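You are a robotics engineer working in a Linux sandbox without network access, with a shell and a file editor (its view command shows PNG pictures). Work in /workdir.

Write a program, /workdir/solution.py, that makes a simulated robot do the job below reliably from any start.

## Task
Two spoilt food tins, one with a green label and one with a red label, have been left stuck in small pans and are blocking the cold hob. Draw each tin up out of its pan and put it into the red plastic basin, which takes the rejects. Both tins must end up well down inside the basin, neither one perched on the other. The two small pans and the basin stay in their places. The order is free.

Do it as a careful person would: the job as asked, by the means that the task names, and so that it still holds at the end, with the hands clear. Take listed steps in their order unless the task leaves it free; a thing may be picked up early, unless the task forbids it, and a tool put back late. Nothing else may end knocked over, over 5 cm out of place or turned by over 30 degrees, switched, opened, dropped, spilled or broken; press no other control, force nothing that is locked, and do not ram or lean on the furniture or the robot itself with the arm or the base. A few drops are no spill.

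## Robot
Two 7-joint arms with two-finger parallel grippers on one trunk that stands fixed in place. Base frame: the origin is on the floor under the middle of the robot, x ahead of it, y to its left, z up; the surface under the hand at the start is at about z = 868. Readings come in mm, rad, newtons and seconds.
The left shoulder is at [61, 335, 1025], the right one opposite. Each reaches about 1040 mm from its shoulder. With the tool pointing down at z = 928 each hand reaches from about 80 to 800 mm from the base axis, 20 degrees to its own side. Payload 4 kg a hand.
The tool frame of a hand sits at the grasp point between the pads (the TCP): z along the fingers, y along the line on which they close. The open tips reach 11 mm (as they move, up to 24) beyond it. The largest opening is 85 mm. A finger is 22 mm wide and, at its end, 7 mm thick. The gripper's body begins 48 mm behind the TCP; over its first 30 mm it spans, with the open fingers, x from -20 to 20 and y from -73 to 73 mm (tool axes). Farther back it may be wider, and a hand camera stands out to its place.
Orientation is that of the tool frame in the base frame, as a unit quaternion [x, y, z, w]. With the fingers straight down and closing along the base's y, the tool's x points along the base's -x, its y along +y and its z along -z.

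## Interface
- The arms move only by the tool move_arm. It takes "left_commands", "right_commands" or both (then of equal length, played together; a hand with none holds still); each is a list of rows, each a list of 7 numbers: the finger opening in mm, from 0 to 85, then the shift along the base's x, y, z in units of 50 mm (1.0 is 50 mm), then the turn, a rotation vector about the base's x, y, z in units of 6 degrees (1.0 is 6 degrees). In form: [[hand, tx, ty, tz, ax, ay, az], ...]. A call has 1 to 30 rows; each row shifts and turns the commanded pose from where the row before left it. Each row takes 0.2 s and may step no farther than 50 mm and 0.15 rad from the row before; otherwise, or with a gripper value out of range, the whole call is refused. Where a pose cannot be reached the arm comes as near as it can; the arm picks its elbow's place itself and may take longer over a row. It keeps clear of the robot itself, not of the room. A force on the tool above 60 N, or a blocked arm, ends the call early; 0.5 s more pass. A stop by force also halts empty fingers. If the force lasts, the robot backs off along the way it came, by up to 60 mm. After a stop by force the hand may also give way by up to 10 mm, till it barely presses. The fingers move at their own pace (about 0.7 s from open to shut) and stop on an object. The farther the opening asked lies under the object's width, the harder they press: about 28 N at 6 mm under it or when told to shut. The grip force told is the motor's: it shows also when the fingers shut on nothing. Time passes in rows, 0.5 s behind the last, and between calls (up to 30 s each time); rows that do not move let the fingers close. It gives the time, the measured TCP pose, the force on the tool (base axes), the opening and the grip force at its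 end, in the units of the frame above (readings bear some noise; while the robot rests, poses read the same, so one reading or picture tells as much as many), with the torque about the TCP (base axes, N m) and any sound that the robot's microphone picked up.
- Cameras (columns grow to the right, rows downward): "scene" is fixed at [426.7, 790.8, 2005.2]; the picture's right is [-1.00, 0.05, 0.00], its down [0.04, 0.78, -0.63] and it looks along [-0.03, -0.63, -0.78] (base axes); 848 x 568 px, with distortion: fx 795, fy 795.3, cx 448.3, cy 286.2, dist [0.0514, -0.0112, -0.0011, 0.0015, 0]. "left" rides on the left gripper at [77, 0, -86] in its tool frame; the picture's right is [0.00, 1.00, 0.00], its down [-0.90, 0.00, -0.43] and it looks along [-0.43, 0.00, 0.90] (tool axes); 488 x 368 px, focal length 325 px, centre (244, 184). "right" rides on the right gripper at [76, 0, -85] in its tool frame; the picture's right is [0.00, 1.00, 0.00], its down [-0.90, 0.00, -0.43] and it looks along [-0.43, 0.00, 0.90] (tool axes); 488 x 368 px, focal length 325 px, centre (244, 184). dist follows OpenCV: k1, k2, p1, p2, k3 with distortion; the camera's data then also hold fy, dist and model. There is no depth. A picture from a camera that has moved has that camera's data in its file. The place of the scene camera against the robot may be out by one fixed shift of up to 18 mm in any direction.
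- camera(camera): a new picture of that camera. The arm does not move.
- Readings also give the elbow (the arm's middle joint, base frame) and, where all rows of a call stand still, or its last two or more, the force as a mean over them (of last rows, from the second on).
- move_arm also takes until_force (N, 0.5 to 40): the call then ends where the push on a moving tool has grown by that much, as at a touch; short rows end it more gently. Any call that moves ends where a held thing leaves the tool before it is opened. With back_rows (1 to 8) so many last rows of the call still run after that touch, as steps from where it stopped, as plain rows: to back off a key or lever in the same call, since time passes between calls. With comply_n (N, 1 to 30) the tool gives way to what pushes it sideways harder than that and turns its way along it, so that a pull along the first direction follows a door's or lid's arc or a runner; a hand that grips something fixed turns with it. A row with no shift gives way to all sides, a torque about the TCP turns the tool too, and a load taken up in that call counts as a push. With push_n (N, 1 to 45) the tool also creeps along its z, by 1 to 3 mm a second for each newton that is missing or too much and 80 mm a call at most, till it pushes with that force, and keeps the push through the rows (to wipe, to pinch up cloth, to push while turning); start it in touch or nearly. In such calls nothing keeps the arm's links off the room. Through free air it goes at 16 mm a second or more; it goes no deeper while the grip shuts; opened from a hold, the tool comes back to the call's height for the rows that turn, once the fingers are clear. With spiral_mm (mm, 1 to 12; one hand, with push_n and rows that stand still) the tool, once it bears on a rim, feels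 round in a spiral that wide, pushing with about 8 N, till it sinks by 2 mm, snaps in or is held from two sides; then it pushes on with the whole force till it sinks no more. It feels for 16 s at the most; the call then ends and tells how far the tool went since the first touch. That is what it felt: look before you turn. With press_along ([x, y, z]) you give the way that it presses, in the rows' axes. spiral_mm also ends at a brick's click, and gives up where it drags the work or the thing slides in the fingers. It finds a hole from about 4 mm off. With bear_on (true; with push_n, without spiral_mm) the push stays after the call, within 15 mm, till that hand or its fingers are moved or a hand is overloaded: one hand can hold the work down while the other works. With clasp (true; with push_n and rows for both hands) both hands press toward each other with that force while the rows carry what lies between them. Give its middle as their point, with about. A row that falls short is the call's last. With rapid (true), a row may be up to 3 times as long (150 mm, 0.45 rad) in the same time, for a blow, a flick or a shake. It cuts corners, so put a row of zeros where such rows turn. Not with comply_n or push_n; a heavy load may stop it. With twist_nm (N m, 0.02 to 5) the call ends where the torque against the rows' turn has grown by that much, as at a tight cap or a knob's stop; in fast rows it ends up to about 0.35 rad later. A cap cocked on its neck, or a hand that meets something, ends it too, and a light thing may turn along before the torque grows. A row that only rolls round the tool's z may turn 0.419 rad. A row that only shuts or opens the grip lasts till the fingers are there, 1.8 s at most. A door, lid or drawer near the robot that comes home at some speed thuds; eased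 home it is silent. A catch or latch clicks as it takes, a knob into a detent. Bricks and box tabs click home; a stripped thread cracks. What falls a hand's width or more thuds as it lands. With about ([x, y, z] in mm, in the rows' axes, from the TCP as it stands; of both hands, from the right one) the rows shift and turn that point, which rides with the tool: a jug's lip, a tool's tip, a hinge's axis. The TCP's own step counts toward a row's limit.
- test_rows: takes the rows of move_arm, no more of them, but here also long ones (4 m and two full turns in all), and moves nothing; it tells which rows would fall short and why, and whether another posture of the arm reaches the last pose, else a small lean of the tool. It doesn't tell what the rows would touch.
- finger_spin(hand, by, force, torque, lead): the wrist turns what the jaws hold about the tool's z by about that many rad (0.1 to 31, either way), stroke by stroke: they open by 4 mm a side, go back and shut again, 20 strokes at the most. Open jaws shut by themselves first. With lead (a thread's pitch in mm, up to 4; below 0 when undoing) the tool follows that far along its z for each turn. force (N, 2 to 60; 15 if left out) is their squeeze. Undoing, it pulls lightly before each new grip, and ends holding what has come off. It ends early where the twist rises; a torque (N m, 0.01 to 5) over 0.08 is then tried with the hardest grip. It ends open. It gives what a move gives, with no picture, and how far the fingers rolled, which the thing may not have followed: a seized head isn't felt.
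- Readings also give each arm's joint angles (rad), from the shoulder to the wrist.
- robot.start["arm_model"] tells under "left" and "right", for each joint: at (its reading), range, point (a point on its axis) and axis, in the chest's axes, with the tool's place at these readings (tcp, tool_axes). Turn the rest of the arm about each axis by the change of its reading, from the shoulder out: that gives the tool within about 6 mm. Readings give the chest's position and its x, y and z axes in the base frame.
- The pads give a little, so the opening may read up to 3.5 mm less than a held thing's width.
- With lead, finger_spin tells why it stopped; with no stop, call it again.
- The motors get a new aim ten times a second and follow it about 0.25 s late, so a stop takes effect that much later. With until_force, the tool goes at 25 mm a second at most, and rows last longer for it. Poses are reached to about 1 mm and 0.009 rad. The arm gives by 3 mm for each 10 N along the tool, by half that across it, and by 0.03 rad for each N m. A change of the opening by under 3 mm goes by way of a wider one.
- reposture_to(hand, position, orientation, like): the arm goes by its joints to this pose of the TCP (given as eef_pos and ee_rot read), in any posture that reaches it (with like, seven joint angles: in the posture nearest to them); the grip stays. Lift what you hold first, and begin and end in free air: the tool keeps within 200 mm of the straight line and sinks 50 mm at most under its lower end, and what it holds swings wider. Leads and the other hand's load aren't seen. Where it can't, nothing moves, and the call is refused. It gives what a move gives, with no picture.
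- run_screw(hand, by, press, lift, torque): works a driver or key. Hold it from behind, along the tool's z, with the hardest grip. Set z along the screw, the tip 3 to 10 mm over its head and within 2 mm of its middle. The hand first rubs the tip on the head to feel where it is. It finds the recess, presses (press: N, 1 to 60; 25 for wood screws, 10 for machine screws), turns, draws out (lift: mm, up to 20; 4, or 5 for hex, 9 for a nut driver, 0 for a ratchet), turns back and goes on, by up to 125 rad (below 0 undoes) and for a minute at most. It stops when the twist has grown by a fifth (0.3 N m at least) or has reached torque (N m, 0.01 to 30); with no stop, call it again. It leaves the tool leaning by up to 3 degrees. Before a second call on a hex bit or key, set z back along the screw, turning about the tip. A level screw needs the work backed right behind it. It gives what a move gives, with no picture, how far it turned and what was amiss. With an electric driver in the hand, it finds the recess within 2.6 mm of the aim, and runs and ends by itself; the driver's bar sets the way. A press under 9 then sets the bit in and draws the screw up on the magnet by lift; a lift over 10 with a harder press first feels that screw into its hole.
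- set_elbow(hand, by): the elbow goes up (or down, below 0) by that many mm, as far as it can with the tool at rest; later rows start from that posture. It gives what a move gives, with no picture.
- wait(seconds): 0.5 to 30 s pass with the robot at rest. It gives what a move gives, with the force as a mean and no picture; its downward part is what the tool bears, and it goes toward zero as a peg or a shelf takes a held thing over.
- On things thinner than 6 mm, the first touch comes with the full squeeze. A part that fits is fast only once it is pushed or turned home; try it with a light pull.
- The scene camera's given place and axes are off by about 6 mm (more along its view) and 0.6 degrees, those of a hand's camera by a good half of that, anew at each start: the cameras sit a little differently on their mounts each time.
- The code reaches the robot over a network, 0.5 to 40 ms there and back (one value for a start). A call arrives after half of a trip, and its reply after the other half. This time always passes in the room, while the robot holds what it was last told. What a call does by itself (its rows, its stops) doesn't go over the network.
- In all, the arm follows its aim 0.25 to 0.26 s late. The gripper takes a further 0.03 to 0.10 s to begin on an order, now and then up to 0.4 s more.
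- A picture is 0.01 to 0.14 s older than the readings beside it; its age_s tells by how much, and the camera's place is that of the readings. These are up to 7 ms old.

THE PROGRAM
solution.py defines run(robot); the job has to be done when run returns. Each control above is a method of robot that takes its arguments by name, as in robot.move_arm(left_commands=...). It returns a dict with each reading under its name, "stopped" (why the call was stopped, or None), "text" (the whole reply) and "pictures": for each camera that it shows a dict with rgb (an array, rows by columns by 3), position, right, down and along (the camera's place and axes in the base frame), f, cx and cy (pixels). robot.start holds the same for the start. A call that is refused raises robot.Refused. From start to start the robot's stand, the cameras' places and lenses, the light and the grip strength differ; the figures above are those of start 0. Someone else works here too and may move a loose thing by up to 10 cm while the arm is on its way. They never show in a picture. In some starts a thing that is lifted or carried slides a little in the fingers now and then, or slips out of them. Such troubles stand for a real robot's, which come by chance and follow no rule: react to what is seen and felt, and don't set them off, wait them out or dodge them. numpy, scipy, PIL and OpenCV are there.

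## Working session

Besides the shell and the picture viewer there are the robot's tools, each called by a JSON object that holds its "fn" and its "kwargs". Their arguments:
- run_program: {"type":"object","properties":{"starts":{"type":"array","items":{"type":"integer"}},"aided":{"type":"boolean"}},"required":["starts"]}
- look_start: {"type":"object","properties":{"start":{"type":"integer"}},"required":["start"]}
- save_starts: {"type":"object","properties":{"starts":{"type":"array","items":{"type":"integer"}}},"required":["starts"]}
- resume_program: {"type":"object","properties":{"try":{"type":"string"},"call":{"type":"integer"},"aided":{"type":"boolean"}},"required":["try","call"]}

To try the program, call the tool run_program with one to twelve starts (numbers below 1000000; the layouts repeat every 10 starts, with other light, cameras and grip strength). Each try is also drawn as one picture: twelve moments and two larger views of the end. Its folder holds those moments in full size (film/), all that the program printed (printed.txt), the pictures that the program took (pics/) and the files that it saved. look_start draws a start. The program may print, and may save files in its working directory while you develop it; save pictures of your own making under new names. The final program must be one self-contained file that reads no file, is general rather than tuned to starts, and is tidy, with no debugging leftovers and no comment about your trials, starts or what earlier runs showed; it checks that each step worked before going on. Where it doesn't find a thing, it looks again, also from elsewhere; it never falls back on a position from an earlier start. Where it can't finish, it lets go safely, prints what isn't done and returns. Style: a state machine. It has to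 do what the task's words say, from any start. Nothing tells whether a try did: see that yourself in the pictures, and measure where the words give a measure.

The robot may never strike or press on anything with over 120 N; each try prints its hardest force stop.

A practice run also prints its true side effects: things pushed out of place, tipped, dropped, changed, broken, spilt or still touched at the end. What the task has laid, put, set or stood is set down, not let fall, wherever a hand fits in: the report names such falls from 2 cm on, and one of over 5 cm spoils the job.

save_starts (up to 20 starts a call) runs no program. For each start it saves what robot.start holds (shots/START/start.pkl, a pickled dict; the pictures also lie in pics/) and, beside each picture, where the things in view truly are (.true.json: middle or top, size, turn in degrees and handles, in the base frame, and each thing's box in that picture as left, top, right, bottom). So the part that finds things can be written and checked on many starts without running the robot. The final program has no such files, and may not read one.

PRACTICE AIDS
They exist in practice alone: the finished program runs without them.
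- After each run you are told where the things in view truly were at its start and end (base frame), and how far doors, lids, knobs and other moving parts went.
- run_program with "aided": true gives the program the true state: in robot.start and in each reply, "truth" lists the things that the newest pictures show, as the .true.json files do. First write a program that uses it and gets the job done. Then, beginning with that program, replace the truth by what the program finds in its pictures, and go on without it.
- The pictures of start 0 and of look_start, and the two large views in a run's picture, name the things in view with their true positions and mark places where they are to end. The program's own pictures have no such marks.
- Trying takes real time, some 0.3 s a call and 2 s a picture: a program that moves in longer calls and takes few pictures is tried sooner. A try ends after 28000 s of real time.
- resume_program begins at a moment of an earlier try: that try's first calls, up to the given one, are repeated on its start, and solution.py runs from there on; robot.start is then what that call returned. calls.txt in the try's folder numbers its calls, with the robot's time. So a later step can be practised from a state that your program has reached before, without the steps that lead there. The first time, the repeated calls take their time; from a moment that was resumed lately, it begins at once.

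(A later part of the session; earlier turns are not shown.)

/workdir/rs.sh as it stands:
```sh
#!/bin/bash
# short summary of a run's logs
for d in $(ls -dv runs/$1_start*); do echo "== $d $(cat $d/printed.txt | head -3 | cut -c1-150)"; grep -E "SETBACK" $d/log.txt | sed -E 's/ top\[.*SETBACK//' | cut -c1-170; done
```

{"fn": "run_program", "kwargs": {"starts": [35,36,37,38,39,40,41,42,43,44,45,46]}}

```text
start 35: the program ran to its end; ended at 114 s after 66 calls; force stops 0; side effects: none; picture: runs/008_start35/film.png
truly, at the start (base frame, mm): food tin middle [427.0, 233.0, 970.0], turned 180.0 degrees; plastic basin middle [520.0, 20.0, 958.0], turned 180.0 degrees; food tin middle [428.0, -235.0, 970.0], turned 180.0 degrees; old milk pan middle [428.0, -197.0, 964.0], turned 180.0 degrees; steel milk pot middle [427.0, 233.0, 952.0], turned 180.0 degrees; large burner cap middle [432.0, 242.0, 896.0], turned 180.0 degrees; simmer ring knob middle [304.0, -98.0, 876.0], turned to 0.0 degrees (shut 0.0, open 170.0); medium ring knob middle [304.0, 120.0, 876.0], turned to 0.0 degrees (shut 0.0, open 170.0); small ring knob middle [304.0, -170.0, 876.0], turned to 0.0 degrees (shut 0.0, open 170.0); wok ring knob middle [304.0, -23.0, 876.0], turned to 0.0 degrees (shut 0.0, open 170.0); large ring knob middle [304.0, 49.0, 876.0], turned to 0.0 degrees (shut 0.0, open 170.0); hob spark button middle [309.0, -235.0, 872.0], slid to -0.0 (shut 0.0, open 4.0); far pan support middle [524.0, -229.0, 890.0], turned 180.0 degrees; near pan support middle [524.0, 239.0, 890.0], turned 180.0 degrees; wok pan support middle [513.0, 20.0, 890.0], turned 180.0 degrees; simmer burner cap middle [610.0, -225.0, 896.0], turned 180.0 degrees
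truly, at the end (base frame, mm): food tin middle [521.0, 62.0, 970.0], turned -180.0 degrees; plastic basin middle [520.0, 20.0, 958.0], turned 180.0 degrees; food tin middle [522.0, -24.0, 970.0], turned -178.0 degrees; steel milk pot middle [427.0, 233.0, 952.0], turned 180.0 degrees; old milk pan middle [428.0, -197.0, 964.0], turned 180.0 degrees; large burner cap middle [432.0, 242.0, 896.0], turned 180.0 degrees; hob spark button middle [309.0, -235.0, 872.0], slid to -0.0 (shut 0.0, open 4.0); small ring knob middle [304.0, -170.0, 876.0], turned to 0.0 degrees (shut 0.0, open 170.0); medium ring knob middle [304.0, 120.0, 876.0], turned to 0.0 degrees (shut 0.0, open 170.0); near pan support middle [524.0, 239.0, 890.0], turned 180.0 degrees; far pan support middle [524.0, -229.0, 890.0], turned 180.0 degrees; simmer ring knob middle [304.0, -98.0, 876.0], turned to 0.0 degrees (shut 0.0, open 170.0); fork middle [545.0, -515.0, 927.0], turned 180.0 degrees; large ring knob middle [304.0, 49.0, 876.0], turned to 0.0 degrees (shut 0.0, open 170.0); medium burner cap middle [612.0, 245.0, 896.0], turned 180.0 degrees; simmer burner cap middle [610.0, -225.0, 896.0], turned 180.0 degrees
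truly, parts that move: simmer ring knob turns from 0 (shut) to 170 (open) degrees: 0 at the start, 0 to 0 on the way, 0 at the end; medium ring knob turns from 0 (shut) to 170 (open) degrees: 0 at the start, 0 to 0 on the way, 0 at the end; small ring knob turns from 0 (shut) to 170 (open) degrees: 0 at the start, 0 to 0 on the way, 0 at the end; wok ring knob turns from 0 (shut) to 170 (open) degrees: 0 at the start, 0 to 0 on the way, 0 at the end; large ring knob turns from 0 (shut) to 170 (open) degrees: 0 at the start, 0 to 0 on the way, 0 at the end; hob spark button slides from 0 (shut) to 4 (open) mm: -0 at the start, -0 to -0 on the way, -0 at the end

start 36: the program ran to its end; ended at 112 s after 66 calls; force stops 0; side effects: none; picture: runs/008_start36/film.png
truly, at the start (base frame, mm): food tin middle [427.0, 283.0, 970.0], turned 180.0 degrees; plastic basin middle [520.0, 70.0, 958.0], turned 180.0 degrees; food tin middle [428.0, -185.0, 970.0], turned 180.0 degrees; steel milk pot middle [427.0, 283.0, 952.0], turned 180.0 degrees; old milk pan middle [428.0, -147.0, 964.0], turned 180.0 degrees; large burner cap middle [432.0, 292.0, 896.0], turned 180.0 degrees; simmer ring knob middle [304.0, -48.0, 876.0], turned to 0.0 degrees (shut 0.0, open 170.0); wok ring knob middle [304.0, 27.0, 876.0], turned to 0.0 degrees (shut 0.0, open 170.0); small ring knob middle [304.0, -120.0, 876.0], turned to 0.0 degrees (shut 0.0, open 170.0); medium ring knob middle [304.0, 170.0, 876.0], turned to 0.0 degrees (shut 0.0, open 170.0); near pan support middle [524.0, 289.0, 890.0], turned 180.0 degrees; large ring knob middle [304.0, 99.0, 876.0], turned to 0.0 degrees (shut 0.0, open 170.0); hob spark button middle [309.0, -185.0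, 872.0], slid to -0.0 (shut 0.0, open 4.0); wok pan support middle [513.0, 70.0, 890.0], turned 180.0 degrees; far pan support middle [524.0, -179.0, 890.0], turned 180.0 degrees; medium burner cap middle [612.0, 295.0, 896.0], turned 180.0 degrees
truly, at the end (base frame, mm): food tin middle [520.0, 112.0, 970.0], turned 180.0 degrees; plastic basin middle [520.0, 70.0, 958.0], turned 180.0 degrees; food tin middle [523.0, 29.0, 970.0], turned 180.0 degrees; steel milk pot middle [427.0, 283.0, 952.0], turned 180.0 degrees; large burner cap middle [432.0, 292.0, 896.0], turned 180.0 degrees; old milk pan middle [428.0, -147.0, 964.0], turned 180.0 degrees; hob spark button middle [309.0, -185.0, 872.0], slid to -0.0 (shut 0.0, open 4.0); medium ring knob middle [304.0, 170.0, 876.0], turned to 0.0 degrees (shut 0.0, open 170.0); fork middle [545.0, -465.0, 927.0], turned 180.0 degrees; near pan support middle [524.0, 289.0, 890.0], turned 180.0 degrees; small ring knob middle [304.0, -120.0, 876.0], turned to 0.0 degrees (shut 0.0, open 170.0); large ring knob middle [304.0, 99.0, 876.0], turned to 0.0 degrees (shut 0.0, open 170.0); far pan support middle [524.0, -179.0, 890.0], turned 180.0 degrees; medium burner cap middle [612.0, 295.0, 896.0], turned 180.0 degrees; simmer ring knob middle [304.0, -48.0, 876.0], turned to 0.0 degrees (shut 0.0, open 170.0); wok ring knob middle [304.0, 27.0, 876.0], turned to 0.0 degrees (shut 0.0, open 170.0)
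truly, parts that move: simmer ring knob turns from 0 (shut) to 170 (open) degrees: 0 at the start, 0 to 0 on the way, 0 at the end; wok ring knob turns from 0 (shut) to 170 (open) degrees: 0 at the start, 0 to 0 on the way, 0 at the end; small ring knob turns from 0 (shut) to 170 (open) degrees: 0 at the start, 0 to 0 on the way, 0 at the end; medium ring knob turns from 0 (shut) to 170 (open) degrees: 0 at the start, 0 to 0 on the way, 0 at the end; large ring knob turns from 0 (shut) to 170 (open) degrees: 0 at the start, 0 to 0 on the way, 0 at the end; hob spark button slides from 0 (shut) to 4 (open) mm: -0 at the start, -0 to -0 on the way, -0 at the end

start 37: the program ran to its end; ended at 112 s after 66 calls; force stops 0; side effects: none; picture: runs/008_start37/film.png
truly, at the start (base frame, mm): food tin middle [477.0, 233.0, 970.0], turned -180.0 degrees; plastic basin middle [570.0, 20.0, 958.0], turned -180.0 degrees; food tin middle [478.0, -235.0, 970.0], turned 180.0 degrees; old milk pan middle [478.0, -197.0, 964.0], turned 180.0 degrees; steel milk pot middle [477.0, 233.0, 952.0], turned -180.0 degrees; simmer ring knob middle [354.0, -98.0, 876.0], turned to 0.0 degrees (shut 0.0, open 170.0); medium ring knob middle [354.0, 120.0, 876.0], turned to 0.0 degrees (shut 0.0, open 170.0); small ring knob middle [354.0, -170.0, 876.0], turned to 0.0 degrees (shut 0.0, open 170.0); wok ring knob middle [354.0, -23.0, 876.0], turned to 0.0 degrees (shut 0.0, open 170.0); large ring knob middle [354.0, 49.0, 876.0], turned to 0.0 degrees (shut 0.0, open 170.0); large burner cap middle [482.0, 242.0, 896.0], turned 180.0 degrees; hob spark button middle [359.0, -235.0, 872.0], slid to -0.0 (shut 0.0, open 4.0); wok pan support middle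 [563.0, 20.0, 890.0], turned 180.0 degrees; far pan support middle [574.0, -228.0, 890.0], turned 180.0 degrees; near pan support middle [574.0, 239.0, 890.0], turned 180.0 degrees; simmer burner cap middle [660.0, -225.0, 896.0], turned 180.0 degrees
truly, at the end (base frame, mm): food tin middle [572.0, 63.0, 970.0], turned 180.0 degrees; plastic basin middle [570.0, 20.0, 958.0], turned -180.0 degrees; food tin middle [572.0, -22.0, 970.0], turned 180.0 degrees; steel milk pot middle [477.0, 233.0, 952.0], turned -180.0 degrees; old milk pan middle [478.0, -197.0, 964.0], turned -180.0 degrees; hob spark button middle [359.0, -235.0, 872.0], slid to -0.0 (shut 0.0, open 4.0); large burner cap middle [482.0, 242.0, 896.0], turned 180.0 degrees; small ring knob middle [354.0, -170.0, 876.0], turned to 0.0 degrees (shut 0.0, open 170.0); medium ring knob middle [354.0, 120.0, 876.0], turned to 0.0 degrees (shut 0.0, open 170.0); simmer ring knob middle [354.0, -98.0, 876.0], turned to 0.0 degrees (shut 0.0, open 170.0); near pan support middle [574.0, 240.0, 890.0], turned -180.0 degrees; far pan support middle [574.0, -228.0, 890.0], turned 180.0 degrees; fork middle [595.0, -515.0, 927.0], turned 180.0 degrees; large ring knob middle [354.0, 49.0, 876.0], turned to 0.0 degrees (shut 0.0, open 170.0); wok ring knob middle [354.0, -23.0, 876.0], turned to 0.0 degrees (shut 0.0, open 170.0); medium burner cap middle [662.0, 245.0, 896.0], turned 180.0 degrees
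truly, parts that move: simmer ring knob turns from 0 (shut) to 170 (open) degrees: 0 at the start, 0 to 0 on the way, 0 at the end; medium ring knob turns from 0 (shut) to 170 (open) degrees: 0 at the start, 0 to 0 on the way, 0 at the end; small ring knob turns from 0 (shut) to 170 (open) degrees: 0 at the start, 0 to 0 on the way, 0 at the end; wok ring knob turns from 0 (shut) to 170 (open) degrees: 0 at the start, 0 to 0 on the way, 0 at the end; large ring knob turns from 0 (shut) to 170 (open) degrees: 0 at the start, 0 to 0 on the way, 0 at the end; hob spark button slides from 0 (shut) to 4 (open) mm: -0 at the start, -0 to -0 on the way, -0 at the end

start 38: the program ran to its end; ended at 112 s after 66 calls; force stops 0; side effects: none; picture: runs/008_start38/film.png
truly, at the start (base frame, mm): food tin middle [427.0, 233.0, 970.0], turned 180.0 degrees; plastic basin middle [520.0, 20.0, 958.0], turned 180.0 degrees; food tin middle [428.0, -235.0, 970.0], turned 180.0 degrees; steel milk pot middle [427.0, 233.0, 952.0], turned 180.0 degrees; old milk pan middle [428.0, -197.0, 964.0], turned 180.0 degrees; large burner cap middle [432.0, 242.0, 896.0], turned 180.0 degrees; simmer ring knob middle [304.0, -98.0, 876.0], turned to 0.0 degrees (shut 0.0, open 170.0); medium ring knob middle [304.0, 120.0, 876.0], turned to 0.0 degrees (shut 0.0, open 170.0); small ring knob middle [304.0, -170.0, 876.0], turned to 0.0 degrees (shut 0.0, open 170.0); wok ring knob middle [304.0, -23.0, 876.0], turned to 0.0 degrees (shut 0.0, open 170.0); large ring knob middle [304.0, 49.0, 876.0], turned to 0.0 degrees (shut 0.0, open 170.0); hob spark button middle [309.0, -235.0, 872.0], slid to -0.0 (shut 0.0, open 4.0); wok pan support middle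 [513.0, 20.0, 890.0], turned 180.0 degrees; near pan support middle [524.0, 239.0, 890.0], turned 180.0 degrees; far pan support middle [524.0, -229.0, 890.0], turned 180.0 degrees; simmer burner cap middle [610.0, -225.0, 896.0], turned 180.0 degrees
truly, at the end (base frame, mm): food tin middle [523.0, 64.0, 970.0], turned 180.0 degrees; plastic basin middle [520.0, 20.0, 958.0], turned 180.0 degrees; food tin middle [522.0, -22.0, 970.0], turned 180.0 degrees; steel milk pot middle [427.0, 233.0, 952.0], turned 180.0 degrees; old milk pan middle [428.0, -197.0, 964.0], turned 180.0 degrees; large burner cap middle [432.0, 242.0, 896.0], turned 180.0 degrees; hob spark button middle [309.0, -235.0, 872.0], slid to -0.0 (shut 0.0, open 4.0); small ring knob middle [304.0, -170.0, 876.0], turned to 0.0 degrees (shut 0.0, open 170.0); medium ring knob middle [304.0, 120.0, 876.0], turned to 0.0 degrees (shut 0.0, open 170.0); near pan support middle [524.0, 239.0, 890.0], turned 180.0 degrees; far pan support middle [524.0, -229.0, 890.0], turned 180.0 degrees; fork middle [545.0, -515.0, 927.0], turned 180.0 degrees; simmer ring knob middle [304.0, -98.0, 876.0], turned to 0.0 degrees (shut 0.0, open 170.0); large ring knob middle [304.0, 49.0, 876.0], turned to 0.0 degrees (shut 0.0, open 170.0); medium burner cap middle [612.0, 245.0, 896.0], turned 180.0 degrees; simmer burner cap middle [610.0, -225.0, 896.0], turned 180.0 degrees
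truly, parts that move: simmer ring knob turns from 0 (shut) to 170 (open) degrees: 0 at the start, 0 to 0 on the way, 0 at the end; medium ring knob turns from 0 (shut) to 170 (open) degrees: 0 at the start, 0 to 0 on the way, 0 at the end; small ring knob turns from 0 (shut) to 170 (open) degrees: 0 at the start, 0 to 0 on the way, 0 at the end; wok ring knob turns from 0 (shut) to 170 (open) degrees: 0 at the start, 0 to 0 on the way, 0 at the end; large ring knob turns from 0 (shut) to 170 (open) degrees: 0 at the start, 0 to 0 on the way, 0 at the end; hob spark button slides from 0 (shut) to 4 (open) mm: -0 at the start, -0 to -0 on the way, -0 at the end

start 39: the program ran to its end; ended at 112 s after 66 calls; force stops 0; side effects: none; picture: runs/008_start39/film.png
truly, at the start (base frame, mm): food tin middle [427.0, 283.0, 970.0], turned 180.0 degrees; plastic basin middle [520.0, 70.0, 958.0], turned 180.0 degrees; food tin middle [428.0, -185.0, 970.0], turned 180.0 degrees; steel milk pot middle [427.0, 283.0, 952.0], turned 180.0 degrees; old milk pan middle [428.0, -147.0, 964.0], turned 180.0 degrees; large burner cap middle [432.0, 292.0, 896.0], turned 180.0 degrees; medium ring knob middle [304.0, 170.0, 876.0], turned to 0.0 degrees (shut 0.0, open 170.0); near pan support middle [524.0, 289.0, 890.0], turned 180.0 degrees; small ring knob middle [304.0, -120.0, 876.0], turned to 0.0 degrees (shut 0.0, open 170.0); simmer ring knob middle [304.0, -48.0, 876.0], turned to 0.0 degrees (shut 0.0, open 170.0); large ring knob middle [304.0, 99.0, 876.0], turned to 0.0 degrees (shut 0.0, open 170.0); hob spark button middle [309.0, -185.0, 872.0], slid to -0.0 (shut 0.0, open 4.0); wok ring knob middle [304.0, 27.0, 876.0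], turned to 0.0 degrees (shut 0.0, open 170.0); medium burner cap middle [612.0, 295.0, 896.0], turned 180.0 degrees; wok pan support middle [513.0, 70.0, 890.0], turned 180.0 degrees; far pan support middle [524.0, -179.0, 890.0], turned 180.0 degrees
truly, at the end (base frame, mm): food tin middle [523.0, 113.0, 970.0], turned 180.0 degrees; plastic basin middle [520.0, 70.0, 958.0], turned 180.0 degrees; food tin middle [522.0, 29.0, 970.0], turned 174.0 degrees; steel milk pot middle [427.0, 283.0, 952.0], turned 180.0 degrees; large burner cap middle [432.0, 292.0, 896.0], turned 180.0 degrees; old milk pan middle [428.0, -147.0, 964.0], turned 180.0 degrees; hob spark button middle [309.0, -185.0, 872.0], slid to -0.0 (shut 0.0, open 4.0); medium ring knob middle [304.0, 170.0, 876.0], turned to 0.0 degrees (shut 0.0, open 170.0); fork middle [545.0, -465.0, 927.0], turned 180.0 degrees; near pan support middle [524.0, 289.0, 890.0], turned 180.0 degrees; small ring knob middle [304.0, -120.0, 876.0], turned to 0.0 degrees (shut 0.0, open 170.0); large ring knob middle [304.0, 99.0, 876.0], turned to 0.0 degrees (shut 0.0, open 170.0); far pan support middle [524.0, -179.0, 890.0], turned 180.0 degrees; medium burner cap middle [612.0, 295.0, 896.0], turned 180.0 degrees; simmer ring knob middle [304.0, -48.0, 876.0], turned to 0.0 degrees (shut 0.0, open 170.0); wok ring knob middle [304.0, 27.0, 876.0], turned to 0.0 degrees (shut 0.0, open 170.0)
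truly, parts that move: medium ring knob turns from 0 (shut) to 170 (open) degrees: 0 at the start, 0 to 0 on the way, 0 at the end; small ring knob turns from 0 (shut) to 170 (open) degrees: 0 at the start, 0 to 0 on the way, 0 at the end; simmer ring knob turns from 0 (shut) to 170 (open) degrees: 0 at the start, 0 to 0 on the way, 0 at the end; large ring knob turns from 0 (shut) to 170 (open) degrees: 0 at the start, 0 to 0 on the way, 0 at the end; hob spark button slides from 0 (shut) to 4 (open) mm: -0 at the start, -0 to -0 on the way, -0 at the end; wok ring knob turns from 0 (shut) to 170 (open) degrees: 0 at the start, 0 to 0 on the way, 0 at the end

start 40: the program ran to its end; ended at 112 s after 66 calls; force stops 0; side effects: none; picture: runs/008_start40/film.png
truly, at the start (base frame, mm): food tin middle [427.0, 283.0, 970.0], turned 180.0 degrees; plastic basin middle [520.0, 70.0, 958.0], turned 180.0 degrees; food tin middle [428.0, -185.0, 970.0], turned 180.0 degrees; steel milk pot middle [427.0, 283.0, 952.0], turned 180.0 degrees; old milk pan middle [428.0, -147.0, 964.0], turned 180.0 degrees; large burner cap middle [432.0, 292.0, 896.0], turned 180.0 degrees; simmer ring knob middle [304.0, -48.0, 876.0], turned to 0.0 degrees (shut 0.0, open 170.0); small ring knob middle [304.0, -120.0, 876.0], turned to 0.0 degrees (shut 0.0, open 170.0); wok ring knob middle [304.0, 27.0, 876.0], turned to 0.0 degrees (shut 0.0, open 170.0); medium ring knob middle [304.0, 170.0, 876.0], turned to 0.0 degrees (shut 0.0, open 170.0); near pan support middle [524.0, 289.0, 890.0], turned 180.0 degrees; hob spark button middle [309.0, -185.0, 872.0], slid to -0.0 (shut 0.0, open 4.0); far pan support middle [524.0, -179.0, 890.0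], turned 180.0 degrees; large ring knob middle [304.0, 99.0, 876.0], turned to 0.0 degrees (shut 0.0, open 170.0); wok pan support middle [513.0, 70.0, 890.0], turned 180.0 degrees; medium burner cap middle [612.0, 295.0, 896.0], turned 180.0 degrees
truly, at the end (base frame, mm): food tin middle [522.0, 113.0, 970.0], turned 175.0 degrees; plastic basin middle [520.0, 70.0, 958.0], turned 180.0 degrees; food tin middle [522.0, 27.0, 970.0], turned -180.0 degrees; steel milk pot middle [427.0, 283.0, 952.0], turned 180.0 degrees; large burner cap middle [432.0, 292.0, 896.0], turned 180.0 degrees; old milk pan middle [428.0, -147.0, 964.0], turned 180.0 degrees; hob spark button middle [309.0, -185.0, 872.0], slid to -0.0 (shut 0.0, open 4.0); medium ring knob middle [304.0, 170.0, 876.0], turned to 0.0 degrees (shut 0.0, open 170.0); fork middle [545.0, -465.0, 927.0], turned 180.0 degrees; near pan support middle [524.0, 289.0, 890.0], turned 180.0 degrees; small ring knob middle [304.0, -120.0, 876.0], turned to 0.0 degrees (shut 0.0, open 170.0); large ring knob middle [304.0, 99.0, 876.0], turned to 0.0 degrees (shut 0.0, open 170.0); far pan support middle [524.0, -179.0, 890.0], turned 180.0 degrees; medium burner cap middle [612.0, 295.0, 896.0], turned 180.0 degrees; simmer ring knob middle [304.0, -48.0, 876.0], turned to 0.0 degrees (shut 0.0, open 170.0); wok ring knob middle [304.0, 27.0, 876.0], turned to 0.0 degrees (shut 0.0, open 170.0)
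truly, parts that move: simmer ring knob turns from 0 (shut) to 170 (open) degrees: 0 at the start, 0 to 0 on the way, 0 at the end; small ring knob turns from 0 (shut) to 170 (open) degrees: 0 at the start, 0 to 0 on the way, 0 at the end; wok ring knob turns from 0 (shut) to 170 (open) degrees: 0 at the start, 0 to 0 on the way, 0 at the end; medium ring knob turns from 0 (shut) to 170 (open) degrees: 0 at the start, 0 to 0 on the way, 0 at the end; hob spark button slides from 0 (shut) to 4 (open) mm: -0 at the start, -0 to -0 on the way, -0 at the end; large ring knob turns from 0 (shut) to 170 (open) degrees: 0 at the start, 0 to 0 on the way, 0 at the end

start 41: the program ran to its end; ended at 111 s after 66 calls; force stops 0; side effects: none; picture: runs/008_start41/film.png
truly, at the start (base frame, mm): food tin middle [477.0, 233.0, 970.0], turned 180.0 degrees; plastic basin middle [570.0, 20.0, 958.0], turned 180.0 degrees; food tin middle [478.0, -235.0, 970.0], turned 180.0 degrees; steel milk pot middle [477.0, 233.0, 952.0], turned 180.0 degrees; old milk pan middle [478.0, -197.0, 964.0], turned 180.0 degrees; simmer ring knob middle [354.0, -98.0, 876.0], turned to 0.0 degrees (shut 0.0, open 170.0); medium ring knob middle [354.0, 120.0, 876.0], turned to 0.0 degrees (shut 0.0, open 170.0); wok ring knob middle [354.0, -23.0, 876.0], turned to 0.0 degrees (shut 0.0, open 170.0); small ring knob middle [354.0, -170.0, 876.0], turned to 0.0 degrees (shut 0.0, open 170.0); large ring knob middle [354.0, 49.0, 876.0], turned to 0.0 degrees (shut 0.0, open 170.0); large burner cap middle [482.0, 242.0, 896.0], turned 180.0 degrees; hob spark button middle [359.0, -235.0, 872.0], slid to -0.0 (shut 0.0, open 4.0); wok pan support middle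 [563.0, 20.0, 890.0], turned 180.0 degrees; near pan support middle [574.0, 239.0, 890.0], turned 180.0 degrees; far pan support middle [574.0, -229.0, 890.0], turned 180.0 degrees; hood lamp switch middle [448.0, -215.0, 1589.0], slid to 0.0 (shut 0.0, open 16.0)
truly, at the end (base frame, mm): food tin middle [570.0, 64.0, 970.0], turned -179.0 degrees; plastic basin middle [570.0, 20.0, 958.0], turned 180.0 degrees; food tin middle [571.0, -24.0, 970.0], turned 180.0 degrees; steel milk pot middle [477.0, 233.0, 952.0], turned 180.0 degrees; old milk pan middle [478.0, -197.0, 964.0], turned 180.0 degrees; hob spark button middle [359.0, -235.0, 872.0], slid to -0.0 (shut 0.0, open 4.0); large burner cap middle [482.0, 242.0, 896.0], turned 180.0 degrees; small ring knob middle [354.0, -170.0, 876.0], turned to 0.0 degrees (shut 0.0, open 170.0); medium ring knob middle [354.0, 120.0, 876.0], turned to 0.0 degrees (shut 0.0, open 170.0); simmer ring knob middle [354.0, -98.0, 876.0], turned to 0.0 degrees (shut 0.0, open 170.0); near pan support middle [574.0, 239.0, 890.0], turned 180.0 degrees; far pan support middle [574.0, -229.0, 890.0], turned 180.0 degrees; fork middle [595.0, -515.0, 927.0], turned 180.0 degrees; large ring knob middle [354.0, 49.0, 876.0], turned to 0.0 degrees (shut 0.0, open 170.0); wok ring knob middle [354.0, -23.0, 876.0], turned to 0.0 degrees (shut 0.0, open 170.0); medium burner cap middle [662.0, 245.0, 896.0], turned 180.0 degrees
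truly, parts that move: simmer ring knob turns from 0 (shut) to 170 (open) degrees: 0 at the start, 0 to 0 on the way, 0 at the end; medium ring knob turns from 0 (shut) to 170 (open) degrees: 0 at the start, 0 to 0 on the way, 0 at the end; wok ring knob turns from 0 (shut) to 170 (open) degrees: 0 at the start, 0 to 0 on the way, 0 at the end; small ring knob turns from 0 (shut) to 170 (open) degrees: 0 at the start, 0 to 0 on the way, 0 at the end; large ring knob turns from 0 (shut) to 170 (open) degrees: 0 at the start, 0 to 0 on the way, 0 at the end; hob spark button slides from 0 (shut) to 4 (open) mm: -0 at the start, -0 to -0 on the way, -0 at the end; hood lamp switch slides from 0 (shut) to 16 (open) mm: 0 at the start, 0 to 0 on the way, 0 at the end

start 42: the program ran to its end; ended at 111 s after 66 calls; force stops 0; side effects: none; picture: runs/008_start42/film.png
truly, at the start (base frame, mm): food tin middle [427.0, 233.0, 970.0], turned -180.0 degrees; plastic basin middle [520.0, 20.0, 958.0], turned -180.0 degrees; food tin middle [428.0, -235.0, 970.0], turned 180.0 degrees; steel milk pot middle [427.0, 233.0, 952.0], turned -180.0 degrees; old milk pan middle [428.0, -197.0, 964.0], turned 180.0 degrees; large burner cap middle [432.0, 242.0, 896.0], turned 180.0 degrees; medium ring knob middle [304.0, 120.0, 876.0], turned to 0.0 degrees (shut 0.0, open 170.0); large ring knob middle [304.0, 49.0, 876.0], turned to 0.0 degrees (shut 0.0, open 170.0); simmer ring knob middle [304.0, -98.0, 876.0], turned to 0.0 degrees (shut 0.0, open 170.0); wok ring knob middle [304.0, -23.0, 876.0], turned to 0.0 degrees (shut 0.0, open 170.0); small ring knob middle [304.0, -170.0, 876.0], turned to 0.0 degrees (shut 0.0, open 170.0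); near pan support middle [524.0, 239.0, 890.0], turned 180.0 degrees; wok pan support middle [513.0, 20.0, 890.0], turned 180.0 degrees; hob spark button middle [309.0, -235.0, 872.0], slid to -0.0 (shut 0.0, open 4.0); far pan support middle [524.0, -228.0, 890.0], turned 180.0 degrees; medium burner cap middle [612.0, 245.0, 896.0], turned 180.0 degrees
truly, at the end (base frame, mm): food tin middle [525.0, 62.0, 970.0], turned -179.0 degrees; plastic basin middle [520.0, 20.0, 958.0], turned -180.0 degrees; food tin middle [522.0, -21.0, 970.0], turned 179.0 degrees; steel milk pot middle [427.0, 233.0, 952.0], turned -180.0 degrees; old milk pan middle [428.0, -197.0, 964.0], turned 180.0 degrees; hob spark button middle [309.0, -235.0, 872.0], slid to -0.0 (shut 0.0, open 4.0); large burner cap middle [432.0, 242.0, 896.0], turned 180.0 degrees; small ring knob middle [304.0, -170.0, 876.0], turned to 0.0 degrees (shut 0.0, open 170.0); medium ring knob middle [304.0, 120.0, 876.0], turned to 0.0 degrees (shut 0.0, open 170.0); near pan support middle [524.0, 240.0, 890.0], turned 180.0 degrees; far pan support middle [524.0, -228.0, 890.0], turned 180.0 degrees; simmer ring knob middle [304.0, -98.0, 876.0], turned to 0.0 degrees (shut 0.0, open 170.0); fork middle [545.0, -515.0, 927.0], turned 180.0 degrees; large ring knob middle [304.0, 49.0, 876.0], turned to 0.0 degrees (shut 0.0, open 170.0); medium burner cap middle [612.0, 245.0, 896.0], turned 180.0 degrees; simmer burner cap middle [610.0, -225.0, 896.0], turned 180.0 degrees
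truly, parts that move: medium ring knob turns from 0 (shut) to 170 (open) degrees: 0 at the start, 0 to 0 on the way, 0 at the end; large ring knob turns from 0 (shut) to 170 (open) degrees: 0 at the start, 0 to 0 on the way, 0 at the end; simmer ring knob turns from 0 (shut) to 170 (open) degrees: 0 at the start, 0 to 0 on the way, 0 at the end; wok ring knob turns from 0 (shut) to 170 (open) degrees: 0 at the start, 0 to 0 on the way, 0 at the end; small ring knob turns from 0 (shut) to 170 (open) degrees: 0 at the start, 0 to 0 on the way, 0 at the end; hob spark button slides from 0 (shut) to 4 (open) mm: -0 at the start, -0 to -0 on the way, -0 at the end

start 43: the program ran to its end; ended at 110 s after 66 calls; force stops 0; side effects: none; picture: runs/008_start43/film.png
truly, at the start (base frame, mm): food tin middle [427.0, 283.0, 970.0], turned 180.0 degrees; plastic basin middle [520.0, 70.0, 958.0], turned 180.0 degrees; food tin middle [428.0, -185.0, 970.0], turned 180.0 degrees; steel milk pot middle [427.0, 283.0, 952.0], turned 180.0 degrees; old milk pan middle [428.0, -147.0, 964.0], turned 180.0 degrees; large burner cap middle [432.0, 292.0, 896.0], turned 180.0 degrees; simmer ring knob middle [304.0, -48.0, 876.0], turned to 0.0 degrees (shut 0.0, open 170.0); small ring knob middle [304.0, -120.0, 876.0], turned to 0.0 degrees (shut 0.0, open 170.0); wok ring knob middle [304.0, 27.0, 876.0], turned to 0.0 degrees (shut 0.0, open 170.0); medium ring knob middle [304.0, 170.0, 876.0], turned to 0.0 degrees (shut 0.0, open 170.0); hob spark button middle [309.0, -185.0, 872.0], slid to -0.0 (shut 0.0, open 4.0); near pan support middle [524.0, 289.0, 890.0], turned 180.0 degrees; far pan support middle [524.0, -179.0, 890.0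], turned 180.0 degrees; large ring knob middle [304.0, 99.0, 876.0], turned to 0.0 degrees (shut 0.0, open 170.0); wok pan support middle [513.0, 70.0, 890.0], turned 180.0 degrees; medium burner cap middle [612.0, 295.0, 896.0], turned 180.0 degrees
truly, at the end (base frame, mm): food tin middle [522.0, 114.0, 970.0], turned -179.0 degrees; plastic basin middle [520.0, 70.0, 958.0], turned 180.0 degrees; food tin middle [523.0, 28.0, 970.0], turned 179.0 degrees; steel milk pot middle [427.0, 283.0, 952.0], turned 180.0 degrees; large burner cap middle [432.0, 292.0, 896.0], turned 180.0 degrees; old milk pan middle [428.0, -147.0, 964.0], turned 180.0 degrees; hob spark button middle [309.0, -185.0, 872.0], slid to -0.0 (shut 0.0, open 4.0); medium ring knob middle [304.0, 170.0, 876.0], turned to 0.0 degrees (shut 0.0, open 170.0); fork middle [545.0, -465.0, 927.0], turned 180.0 degrees; near pan support middle [524.0, 289.0, 890.0], turned 180.0 degrees; small ring knob middle [304.0, -120.0, 876.0], turned to 0.0 degrees (shut 0.0, open 170.0); large ring knob middle [304.0, 99.0, 876.0], turned to 0.0 degrees (shut 0.0, open 170.0); far pan support middle [524.0, -179.0, 890.0], turned 180.0 degrees; medium burner cap middle [612.0, 295.0, 896.0], turned 180.0 degrees; simmer ring knob middle [304.0, -48.0, 876.0], turned to 0.0 degrees (shut 0.0, open 170.0); wok ring knob middle [304.0, 27.0, 876.0], turned to 0.0 degrees (shut 0.0, open 170.0)
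truly, parts that move: simmer ring knob turns from 0 (shut) to 170 (open) degrees: 0 at the start, 0 to 0 on the way, 0 at the end; small ring knob turns from 0 (shut) to 170 (open) degrees: 0 at the start, 0 to 0 on the way, 0 at the end; wok ring knob turns from 0 (shut) to 170 (open) degrees: 0 at the start, 0 to 0 on the way, 0 at the end; medium ring knob turns from 0 (shut) to 170 (open) degrees: 0 at the start, 0 to 0 on the way, 0 at the end; hob spark button slides from 0 (shut) to 4 (open) mm: -0 at the start, -0 to -0 on the way, -0 at the end; large ring knob turns from 0 (shut) to 170 (open) degrees: 0 at the start, 0 to 0 on the way, 0 at the end

start 44: the program ran to its end; ended at 111 s after 66 calls; force stops 0; side effects: none; picture: runs/008_start44/film.png
truly, at the start (base frame, mm): food tin middle [477.0, 233.0, 970.0], turned 180.0 degrees; plastic basin middle [570.0, 20.0, 958.0], turned 180.0 degrees; food tin middle [478.0, -235.0, 970.0], turned 180.0 degrees; old milk pan middle [478.0, -197.0, 964.0], turned 180.0 degrees; steel milk pot middle [477.0, 233.0, 952.0], turned 180.0 degrees; simmer ring knob middle [354.0, -98.0, 876.0], turned to 0.0 degrees (shut 0.0, open 170.0); medium ring knob middle [354.0, 120.0, 876.0], turned to 0.0 degrees (shut 0.0, open 170.0); small ring knob middle [354.0, -170.0, 876.0], turned to 0.0 degrees (shut 0.0, open 170.0); wok ring knob middle [354.0, -23.0, 876.0], turned to 0.0 degrees (shut 0.0, open 170.0); large burner cap middle [482.0, 242.0, 896.0], turned 180.0 degrees; large ring knob middle [354.0, 49.0, 876.0], turned to 0.0 degrees (shut 0.0, open 170.0); hob spark button middle [359.0, -235.0, 872.0], slid to -0.0 (shut 0.0, open 4.0); wok pan support middle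 [563.0, 20.0, 890.0], turned 180.0 degrees; far pan support middle [574.0, -229.0, 890.0], turned 180.0 degrees; near pan support middle [574.0, 239.0, 890.0], turned 180.0 degrees; simmer burner cap middle [660.0, -225.0, 896.0], turned 180.0 degrees
truly, at the end (base frame, mm): food tin middle [573.0, 66.0, 970.0], turned 180.0 degrees; plastic basin middle [570.0, 20.0, 958.0], turned 180.0 degrees; food tin middle [571.0, -21.0, 970.0], turned -180.0 degrees; steel milk pot middle [477.0, 233.0, 952.0], turned 180.0 degrees; old milk pan middle [478.0, -197.0, 964.0], turned 180.0 degrees; hob spark button middle [359.0, -235.0, 872.0], slid to -0.0 (shut 0.0, open 4.0); large burner cap middle [482.0, 242.0, 896.0], turned 180.0 degrees; small ring knob middle [354.0, -170.0, 876.0], turned to 0.0 degrees (shut 0.0, open 170.0); medium ring knob middle [354.0, 120.0, 876.0], turned to 0.0 degrees (shut 0.0, open 170.0); simmer ring knob middle [354.0, -98.0, 876.0], turned to 0.0 degrees (shut 0.0, open 170.0); near pan support middle [574.0, 239.0, 890.0], turned 180.0 degrees; far pan support middle [574.0, -229.0, 890.0], turned 180.0 degrees; fork middle [595.0, -515.0, 927.0], turned 180.0 degrees; large ring knob middle [354.0, 49.0, 876.0], turned to 0.0 degrees (shut 0.0, open 170.0); wok ring knob middle [354.0, -23.0, 876.0], turned to 0.0 degrees (shut 0.0, open 170.0); lighter button middle [460.0, 617.0, 876.0], slid to -0.0 (shut 0.0, open 4.0)
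truly, parts that move: simmer ring knob turns from 0 (shut) to 170 (open) degrees: 0 at the start, 0 to 0 on the way, 0 at the end; medium ring knob turns from 0 (shut) to 170 (open) degrees: 0 at the start, 0 to 0 on the way, 0 at the end; small ring knob turns from 0 (shut) to 170 (open) degrees: 0 at the start, 0 to 0 on the way, 0 at the end; wok ring knob turns from 0 (shut) to 170 (open) degrees: 0 at the start, 0 to 0 on the way, 0 at the end; large ring knob turns from 0 (shut) to 170 (open) degrees: 0 at the start, 0 to 0 on the way, 0 at the end; hob spark button slides from 0 (shut) to 4 (open) mm: -0 at the start, -0 to -0 on the way, -0 at the end; lighter button slides from 0 (shut) to 4 (open) mm: -0 at the start, -0 to -0 on the way, -0 at the end

start 45: the program ran to its end; ended at 113 s after 66 calls; force stops 0; side effects: none; picture: runs/008_start45/film.png
truly, at the start (base frame, mm): food tin middle [427.0, 233.0, 970.0], turned 180.0 degrees; plastic basin middle [520.0, 20.0, 958.0], turned 180.0 degrees; food tin middle [428.0, -235.0, 970.0], turned 180.0 degrees; old milk pan middle [428.0, -197.0, 964.0], turned 180.0 degrees; small ring knob middle [304.0, -170.0, 876.0], turned to 0.0 degrees (shut 0.0, open 170.0); simmer ring knob middle [304.0, -98.0, 876.0], turned to 0.0 degrees (shut 0.0, open 170.0); steel milk pot middle [427.0, 233.0, 952.0], turned 180.0 degrees; wok ring knob middle [304.0, -23.0, 876.0], turned to 0.0 degrees (shut 0.0, open 170.0); hob spark button middle [309.0, -235.0, 872.0], slid to -0.0 (shut 0.0, open 4.0); far pan support middle [524.0, -229.0, 890.0], turned 180.0 degrees; large ring knob middle [304.0, 49.0, 876.0], turned to 0.0 degrees (shut 0.0, open 170.0); large burner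 cap middle [432.0, 242.0, 896.0], turned 180.0 degrees; wok pan support middle [513.0, 20.0, 890.0], turned 180.0 degrees; medium ring knob middle [304.0, 120.0, 876.0], turned to 0.0 degrees (shut 0.0, open 170.0); simmer burner cap middle [610.0, -225.0, 896.0], turned 180.0 degrees; near pan support middle [524.0, 239.0, 890.0], turned 180.0 degrees
truly, at the end (base frame, mm): food tin middle [521.0, 62.0, 970.0], turned 180.0 degrees; plastic basin middle [520.0, 20.0, 958.0], turned 180.0 degrees; food tin middle [522.0, -23.0, 970.0], turned 180.0 degrees; steel milk pot middle [427.0, 233.0, 952.0], turned 180.0 degrees; old milk pan middle [428.0, -197.0, 964.0], turned 180.0 degrees; large burner cap middle [432.0, 242.0, 896.0], turned 180.0 degrees; hob spark button middle [309.0, -235.0, 872.0], slid to -0.0 (shut 0.0, open 4.0); small ring knob middle [304.0, -170.0, 876.0], turned to 0.0 degrees (shut 0.0, open 170.0); near pan support middle [524.0, 239.0, 890.0], turned 180.0 degrees; far pan support middle [524.0, -229.0, 890.0], turned 180.0 degrees; fork middle [545.0, -515.0, 927.0], turned 180.0 degrees; simmer ring knob middle [304.0, -98.0, 876.0], turned to 0.0 degrees (shut 0.0, open 170.0); medium burner cap middle [612.0, 245.0, 896.0], turned 180.0 degrees; simmer burner cap middle [610.0, -225.0, 896.0], turned 180.0 degrees; cutlery basket middle [607.0, -535.0, 896.0], turned 180.0 degrees; wok pan support middle [513.0, 20.0, 890.0], turned 180.0 degrees
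truly, parts that move: small ring knob turns from 0 (shut) to 170 (open) degrees: 0 at the start, 0 to 0 on the way, 0 at the end; simmer ring knob turns from 0 (shut) to 170 (open) degrees: 0 at the start, 0 to 0 on the way, 0 at the end; wok ring knob turns from 0 (shut) to 170 (open) degrees: 0 at the start, 0 to 0 on the way, 0 at the end; hob spark button slides from 0 (shut) to 4 (open) mm: -0 at the start, -0 to -0 on the way, -0 at the end; large ring knob turns from 0 (shut) to 170 (open) degrees: 0 at the start, 0 to 0 on the way, 0 at the end; medium ring knob turns from 0 (shut) to 170 (open) degrees: 0 at the start, 0 to 0 on the way, 0 at the end

start 46: the program ran to its end; ended at 112 s after 66 calls; force stops 0; side effects: none; picture: runs/008_start46/film.png
truly, at the start (base frame, mm): food tin middle [427.0, 283.0, 970.0], turned 180.0 degrees; plastic basin middle [520.0, 70.0, 958.0], turned 180.0 degrees; food tin middle [428.0, -185.0, 970.0], turned 180.0 degrees; old milk pan middle [428.0, -147.0, 964.0], turned 180.0 degrees; simmer ring knob middle [304.0, -48.0, 876.0], turned to 0.0 degrees (shut 0.0, open 170.0); small ring knob middle [304.0, -120.0, 876.0], turned to 0.0 degrees (shut 0.0, open 170.0); wok ring knob middle [304.0, 27.0, 876.0], turned to 0.0 degrees (shut 0.0, open 170.0); steel milk pot middle [427.0, 283.0, 952.0], turned 180.0 degrees; hob spark button middle [309.0, -185.0, 872.0], slid to -0.0 (shut 0.0, open 4.0); large ring knob middle [304.0, 99.0, 876.0], turned to 0.0 degrees (shut 0.0, open 170.0); far pan support middle [524.0, -179.0, 890.0], turned 180.0 degrees; wok pan support middle [513.0, 70.0, 890.0], turned 180.0 degrees; medium ring knob middle [304.0, 170.0, 876.0],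 turned to 0.0 degrees (shut 0.0, open 170.0); large burner cap middle [432.0, 292.0, 896.0], turned 180.0 degrees; simmer burner cap middle [610.0, -175.0, 896.0], turned 180.0 degrees; near pan support middle [524.0, 289.0, 890.0], turned 180.0 degrees
truly, at the end (base frame, mm): food tin middle [522.0, 114.0, 970.0], turned -179.0 degrees; plastic basin middle [520.0, 70.0, 958.0], turned 180.0 degrees; food tin middle [523.0, 27.0, 970.0], turned 180.0 degrees; steel milk pot middle [427.0, 283.0, 952.0], turned 180.0 degrees; large burner cap middle [432.0, 292.0, 896.0], turned 180.0 degrees; old milk pan middle [428.0, -147.0, 964.0], turned 180.0 degrees; hob spark button middle [309.0, -185.0, 872.0], slid to -0.0 (shut 0.0, open 4.0); fork middle [545.0, -465.0, 927.0], turned 180.0 degrees; near pan support middle [524.0, 289.0, 890.0], turned 180.0 degrees; small ring knob middle [304.0, -120.0, 876.0], turned to 0.0 degrees (shut 0.0, open 170.0); far pan support middle [524.0, -179.0, 890.0], turned 180.0 degrees; medium burner cap middle [612.0, 295.0, 896.0], turned 180.0 degrees; simmer burner cap middle [610.0, -175.0, 896.0], turned 180.0 degrees; wok pan support middle [513.0, 70.0, 890.0], turned 180.0 degrees; cutlery basket middle [607.0, -485.0, 896.0], turned 180.0 degrees
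truly, parts that move: simmer ring knob turns from 0 (shut) to 170 (open) degrees: 0 at the start, 0 to 0 on the way, 0 at the end; small ring knob turns from 0 (shut) to 170 (open) degrees: 0 at the start, 0 to 0 on the way, 0 at the end; wok ring knob turns from 0 (shut) to 170 (open) degrees: 0 at the start, 0 to 0 on the way, 0 at the end; hob spark button slides from 0 (shut) to 4 (open) mm: -0 at the start, -0 to -0 on the way, -0 at the end; large ring knob turns from 0 (shut) to 170 (open) degrees: 0 at the start, 0 to 0 on the way, 0 at the end; medium ring knob turns from 0 (shut) to 170 (open) degrees: 0 at the start, 0 to 0 on the way, 0 at the end
```

```bash
cd /workdir && cp final.py solution.py; ./rs.sh 008 | grep -B1 "^ "
```

```text
(no output)
```

```bash
cd /workdir; python3 margins.py 008 | grep -v false
```

```text
cal top z                          24 1021.50 1023.00 1024.20
find_basin CARRY green             12 0.29 0.31 0.35
find_basin CARRY red               12 0.29 0.33 0.36
find_basin INSPECT green           24 0.61 0.64 0.73
find_basin INSPECT red             12 0.61 0.66 0.71
find_lids AIM green true           12 2.03 2.09 2.13
find_lids AIM red true             12 1.85 1.97 2.00
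find_lids CALIBRATE green true     37 1.07 2.06 2.21
find_lids CALIBRATE red true       38 1.03 1.84 2.15
find_lids CARRY red true           12 1.23 1.51 1.67
find_lids INSPECT green true       12 1.67 1.89 2.01
find_lids INSPECT red true         24 1.64 1.88 2.04
find_lids SEARCH green true        13 1.08 1.74 1.93
find_lids SEARCH red true          12 1.23 1.38 1.74
fit_tin_in_hand CARRY green        12 3.19 3.71 3.86
fit_tin_in_hand CARRY red          12 2.69 3.04 3.33
fit_tin_in_hand GRASP green        12 3.08 3.48 3.75
fit_tin_in_hand GRASP red          12 2.80 3.04 3.22
fit_tin_in_hand LIFT green         12 2.99 3.36 3.70
fit_tin_in_hand LIFT red           12 2.72 2.96 3.16
footx CARRY                        24 -1.60 0.05 2.10
footx GRASP                        24 -1.90 0.45 2.00
footx LIFT                         24 -2.10 -0.35 0.80
footz CARRY                        24 87.30 88.65 96.00
footz GRASP                        24 85.50 87.45 89.60
footz LIFT                         24 87.50 88.50 92.90
grasp z                            24 999.30 1001.80 1004.50
load AIM                           24 -0.29 0.01 0.25
load LIFT                          24 4.25 4.53 4.82
rim z                              24 1001.20 1002.35 1004.00
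touch z                            24 999.40 1003.20 1009.60
width                              24 73.80 74.00 74.30
|shift|                            24 1.67 5.58 11.82
```

{"fn": "save_starts", "kwargs": {"starts": [100,101,102,103,104,105,106,107,108,109,110,111,112,113,114,115,116,117,118,119]}}

```text
shots/100: start.pkl, pics/000_scene.true.json, pics/000_right.true.json, pics/000_left.true.json
shots/101: start.pkl, pics/000_scene.true.json, pics/000_right.true.json, pics/000_left.true.json
shots/102: start.pkl, pics/000_scene.true.json, pics/000_right.true.json, pics/000_left.true.json
shots/103: start.pkl, pics/000_scene.true.json, pics/000_right.true.json, pics/000_left.true.json
shots/104: start.pkl, pics/000_scene.true.json, pics/000_right.true.json, pics/000_left.true.json
shots/105: start.pkl, pics/000_scene.true.json, pics/000_right.true.json, pics/000_left.true.json
shots/106: start.pkl, pics/000_scene.true.json, pics/000_right.true.json, pics/000_left.true.json
shots/107: start.pkl, pics/000_scene.true.json, pics/000_right.true.json, pics/000_left.true.json
shots/108: start.pkl, pics/000_scene.true.json, pics/000_right.true.json, pics/000_left.true.json
shots/109: start.pkl, pics/000_scene.true.json, pics/000_right.true.json, pics/000_left.true.json
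shots/110: start.pkl, pics/000_scene.true.json, pics/000_right.true.json, pics/000_left.true.json
shots/111: start.pkl, pics/000_scene.true.json, pics/000_right.true.json, pics/000_left.true.json
shots/112: start.pkl, pics/000_scene.true.json, pics/000_right.true.json, pics/000_left.true.json
shots/113: start.pkl, pics/000_scene.true.json, pics/000_right.true.json, pics/000_left.true.json
shots/114: start.pkl, pics/000_scene.true.json, pics/000_right.true.json, pics/000_left.true.json
shots/115: start.pkl, pics/000_scene.true.json, pics/000_right.true.json, pics/000_left.true.json
shots/116: start.pkl, pics/000_scene.true.json, pics/000_right.true.json, pics/000_left.true.json
shots/117: start.pkl, pics/000_scene.true.json, pics/000_right.true.json, pics/000_left.true.json
shots/118: start.pkl, pics/000_scene.true.json, pics/000_right.true.json, pics/000_left.true.json
shots/119: start.pkl, pics/000_scene.true.json, pics/000_right.true.json, pics/000_left.true.json
```

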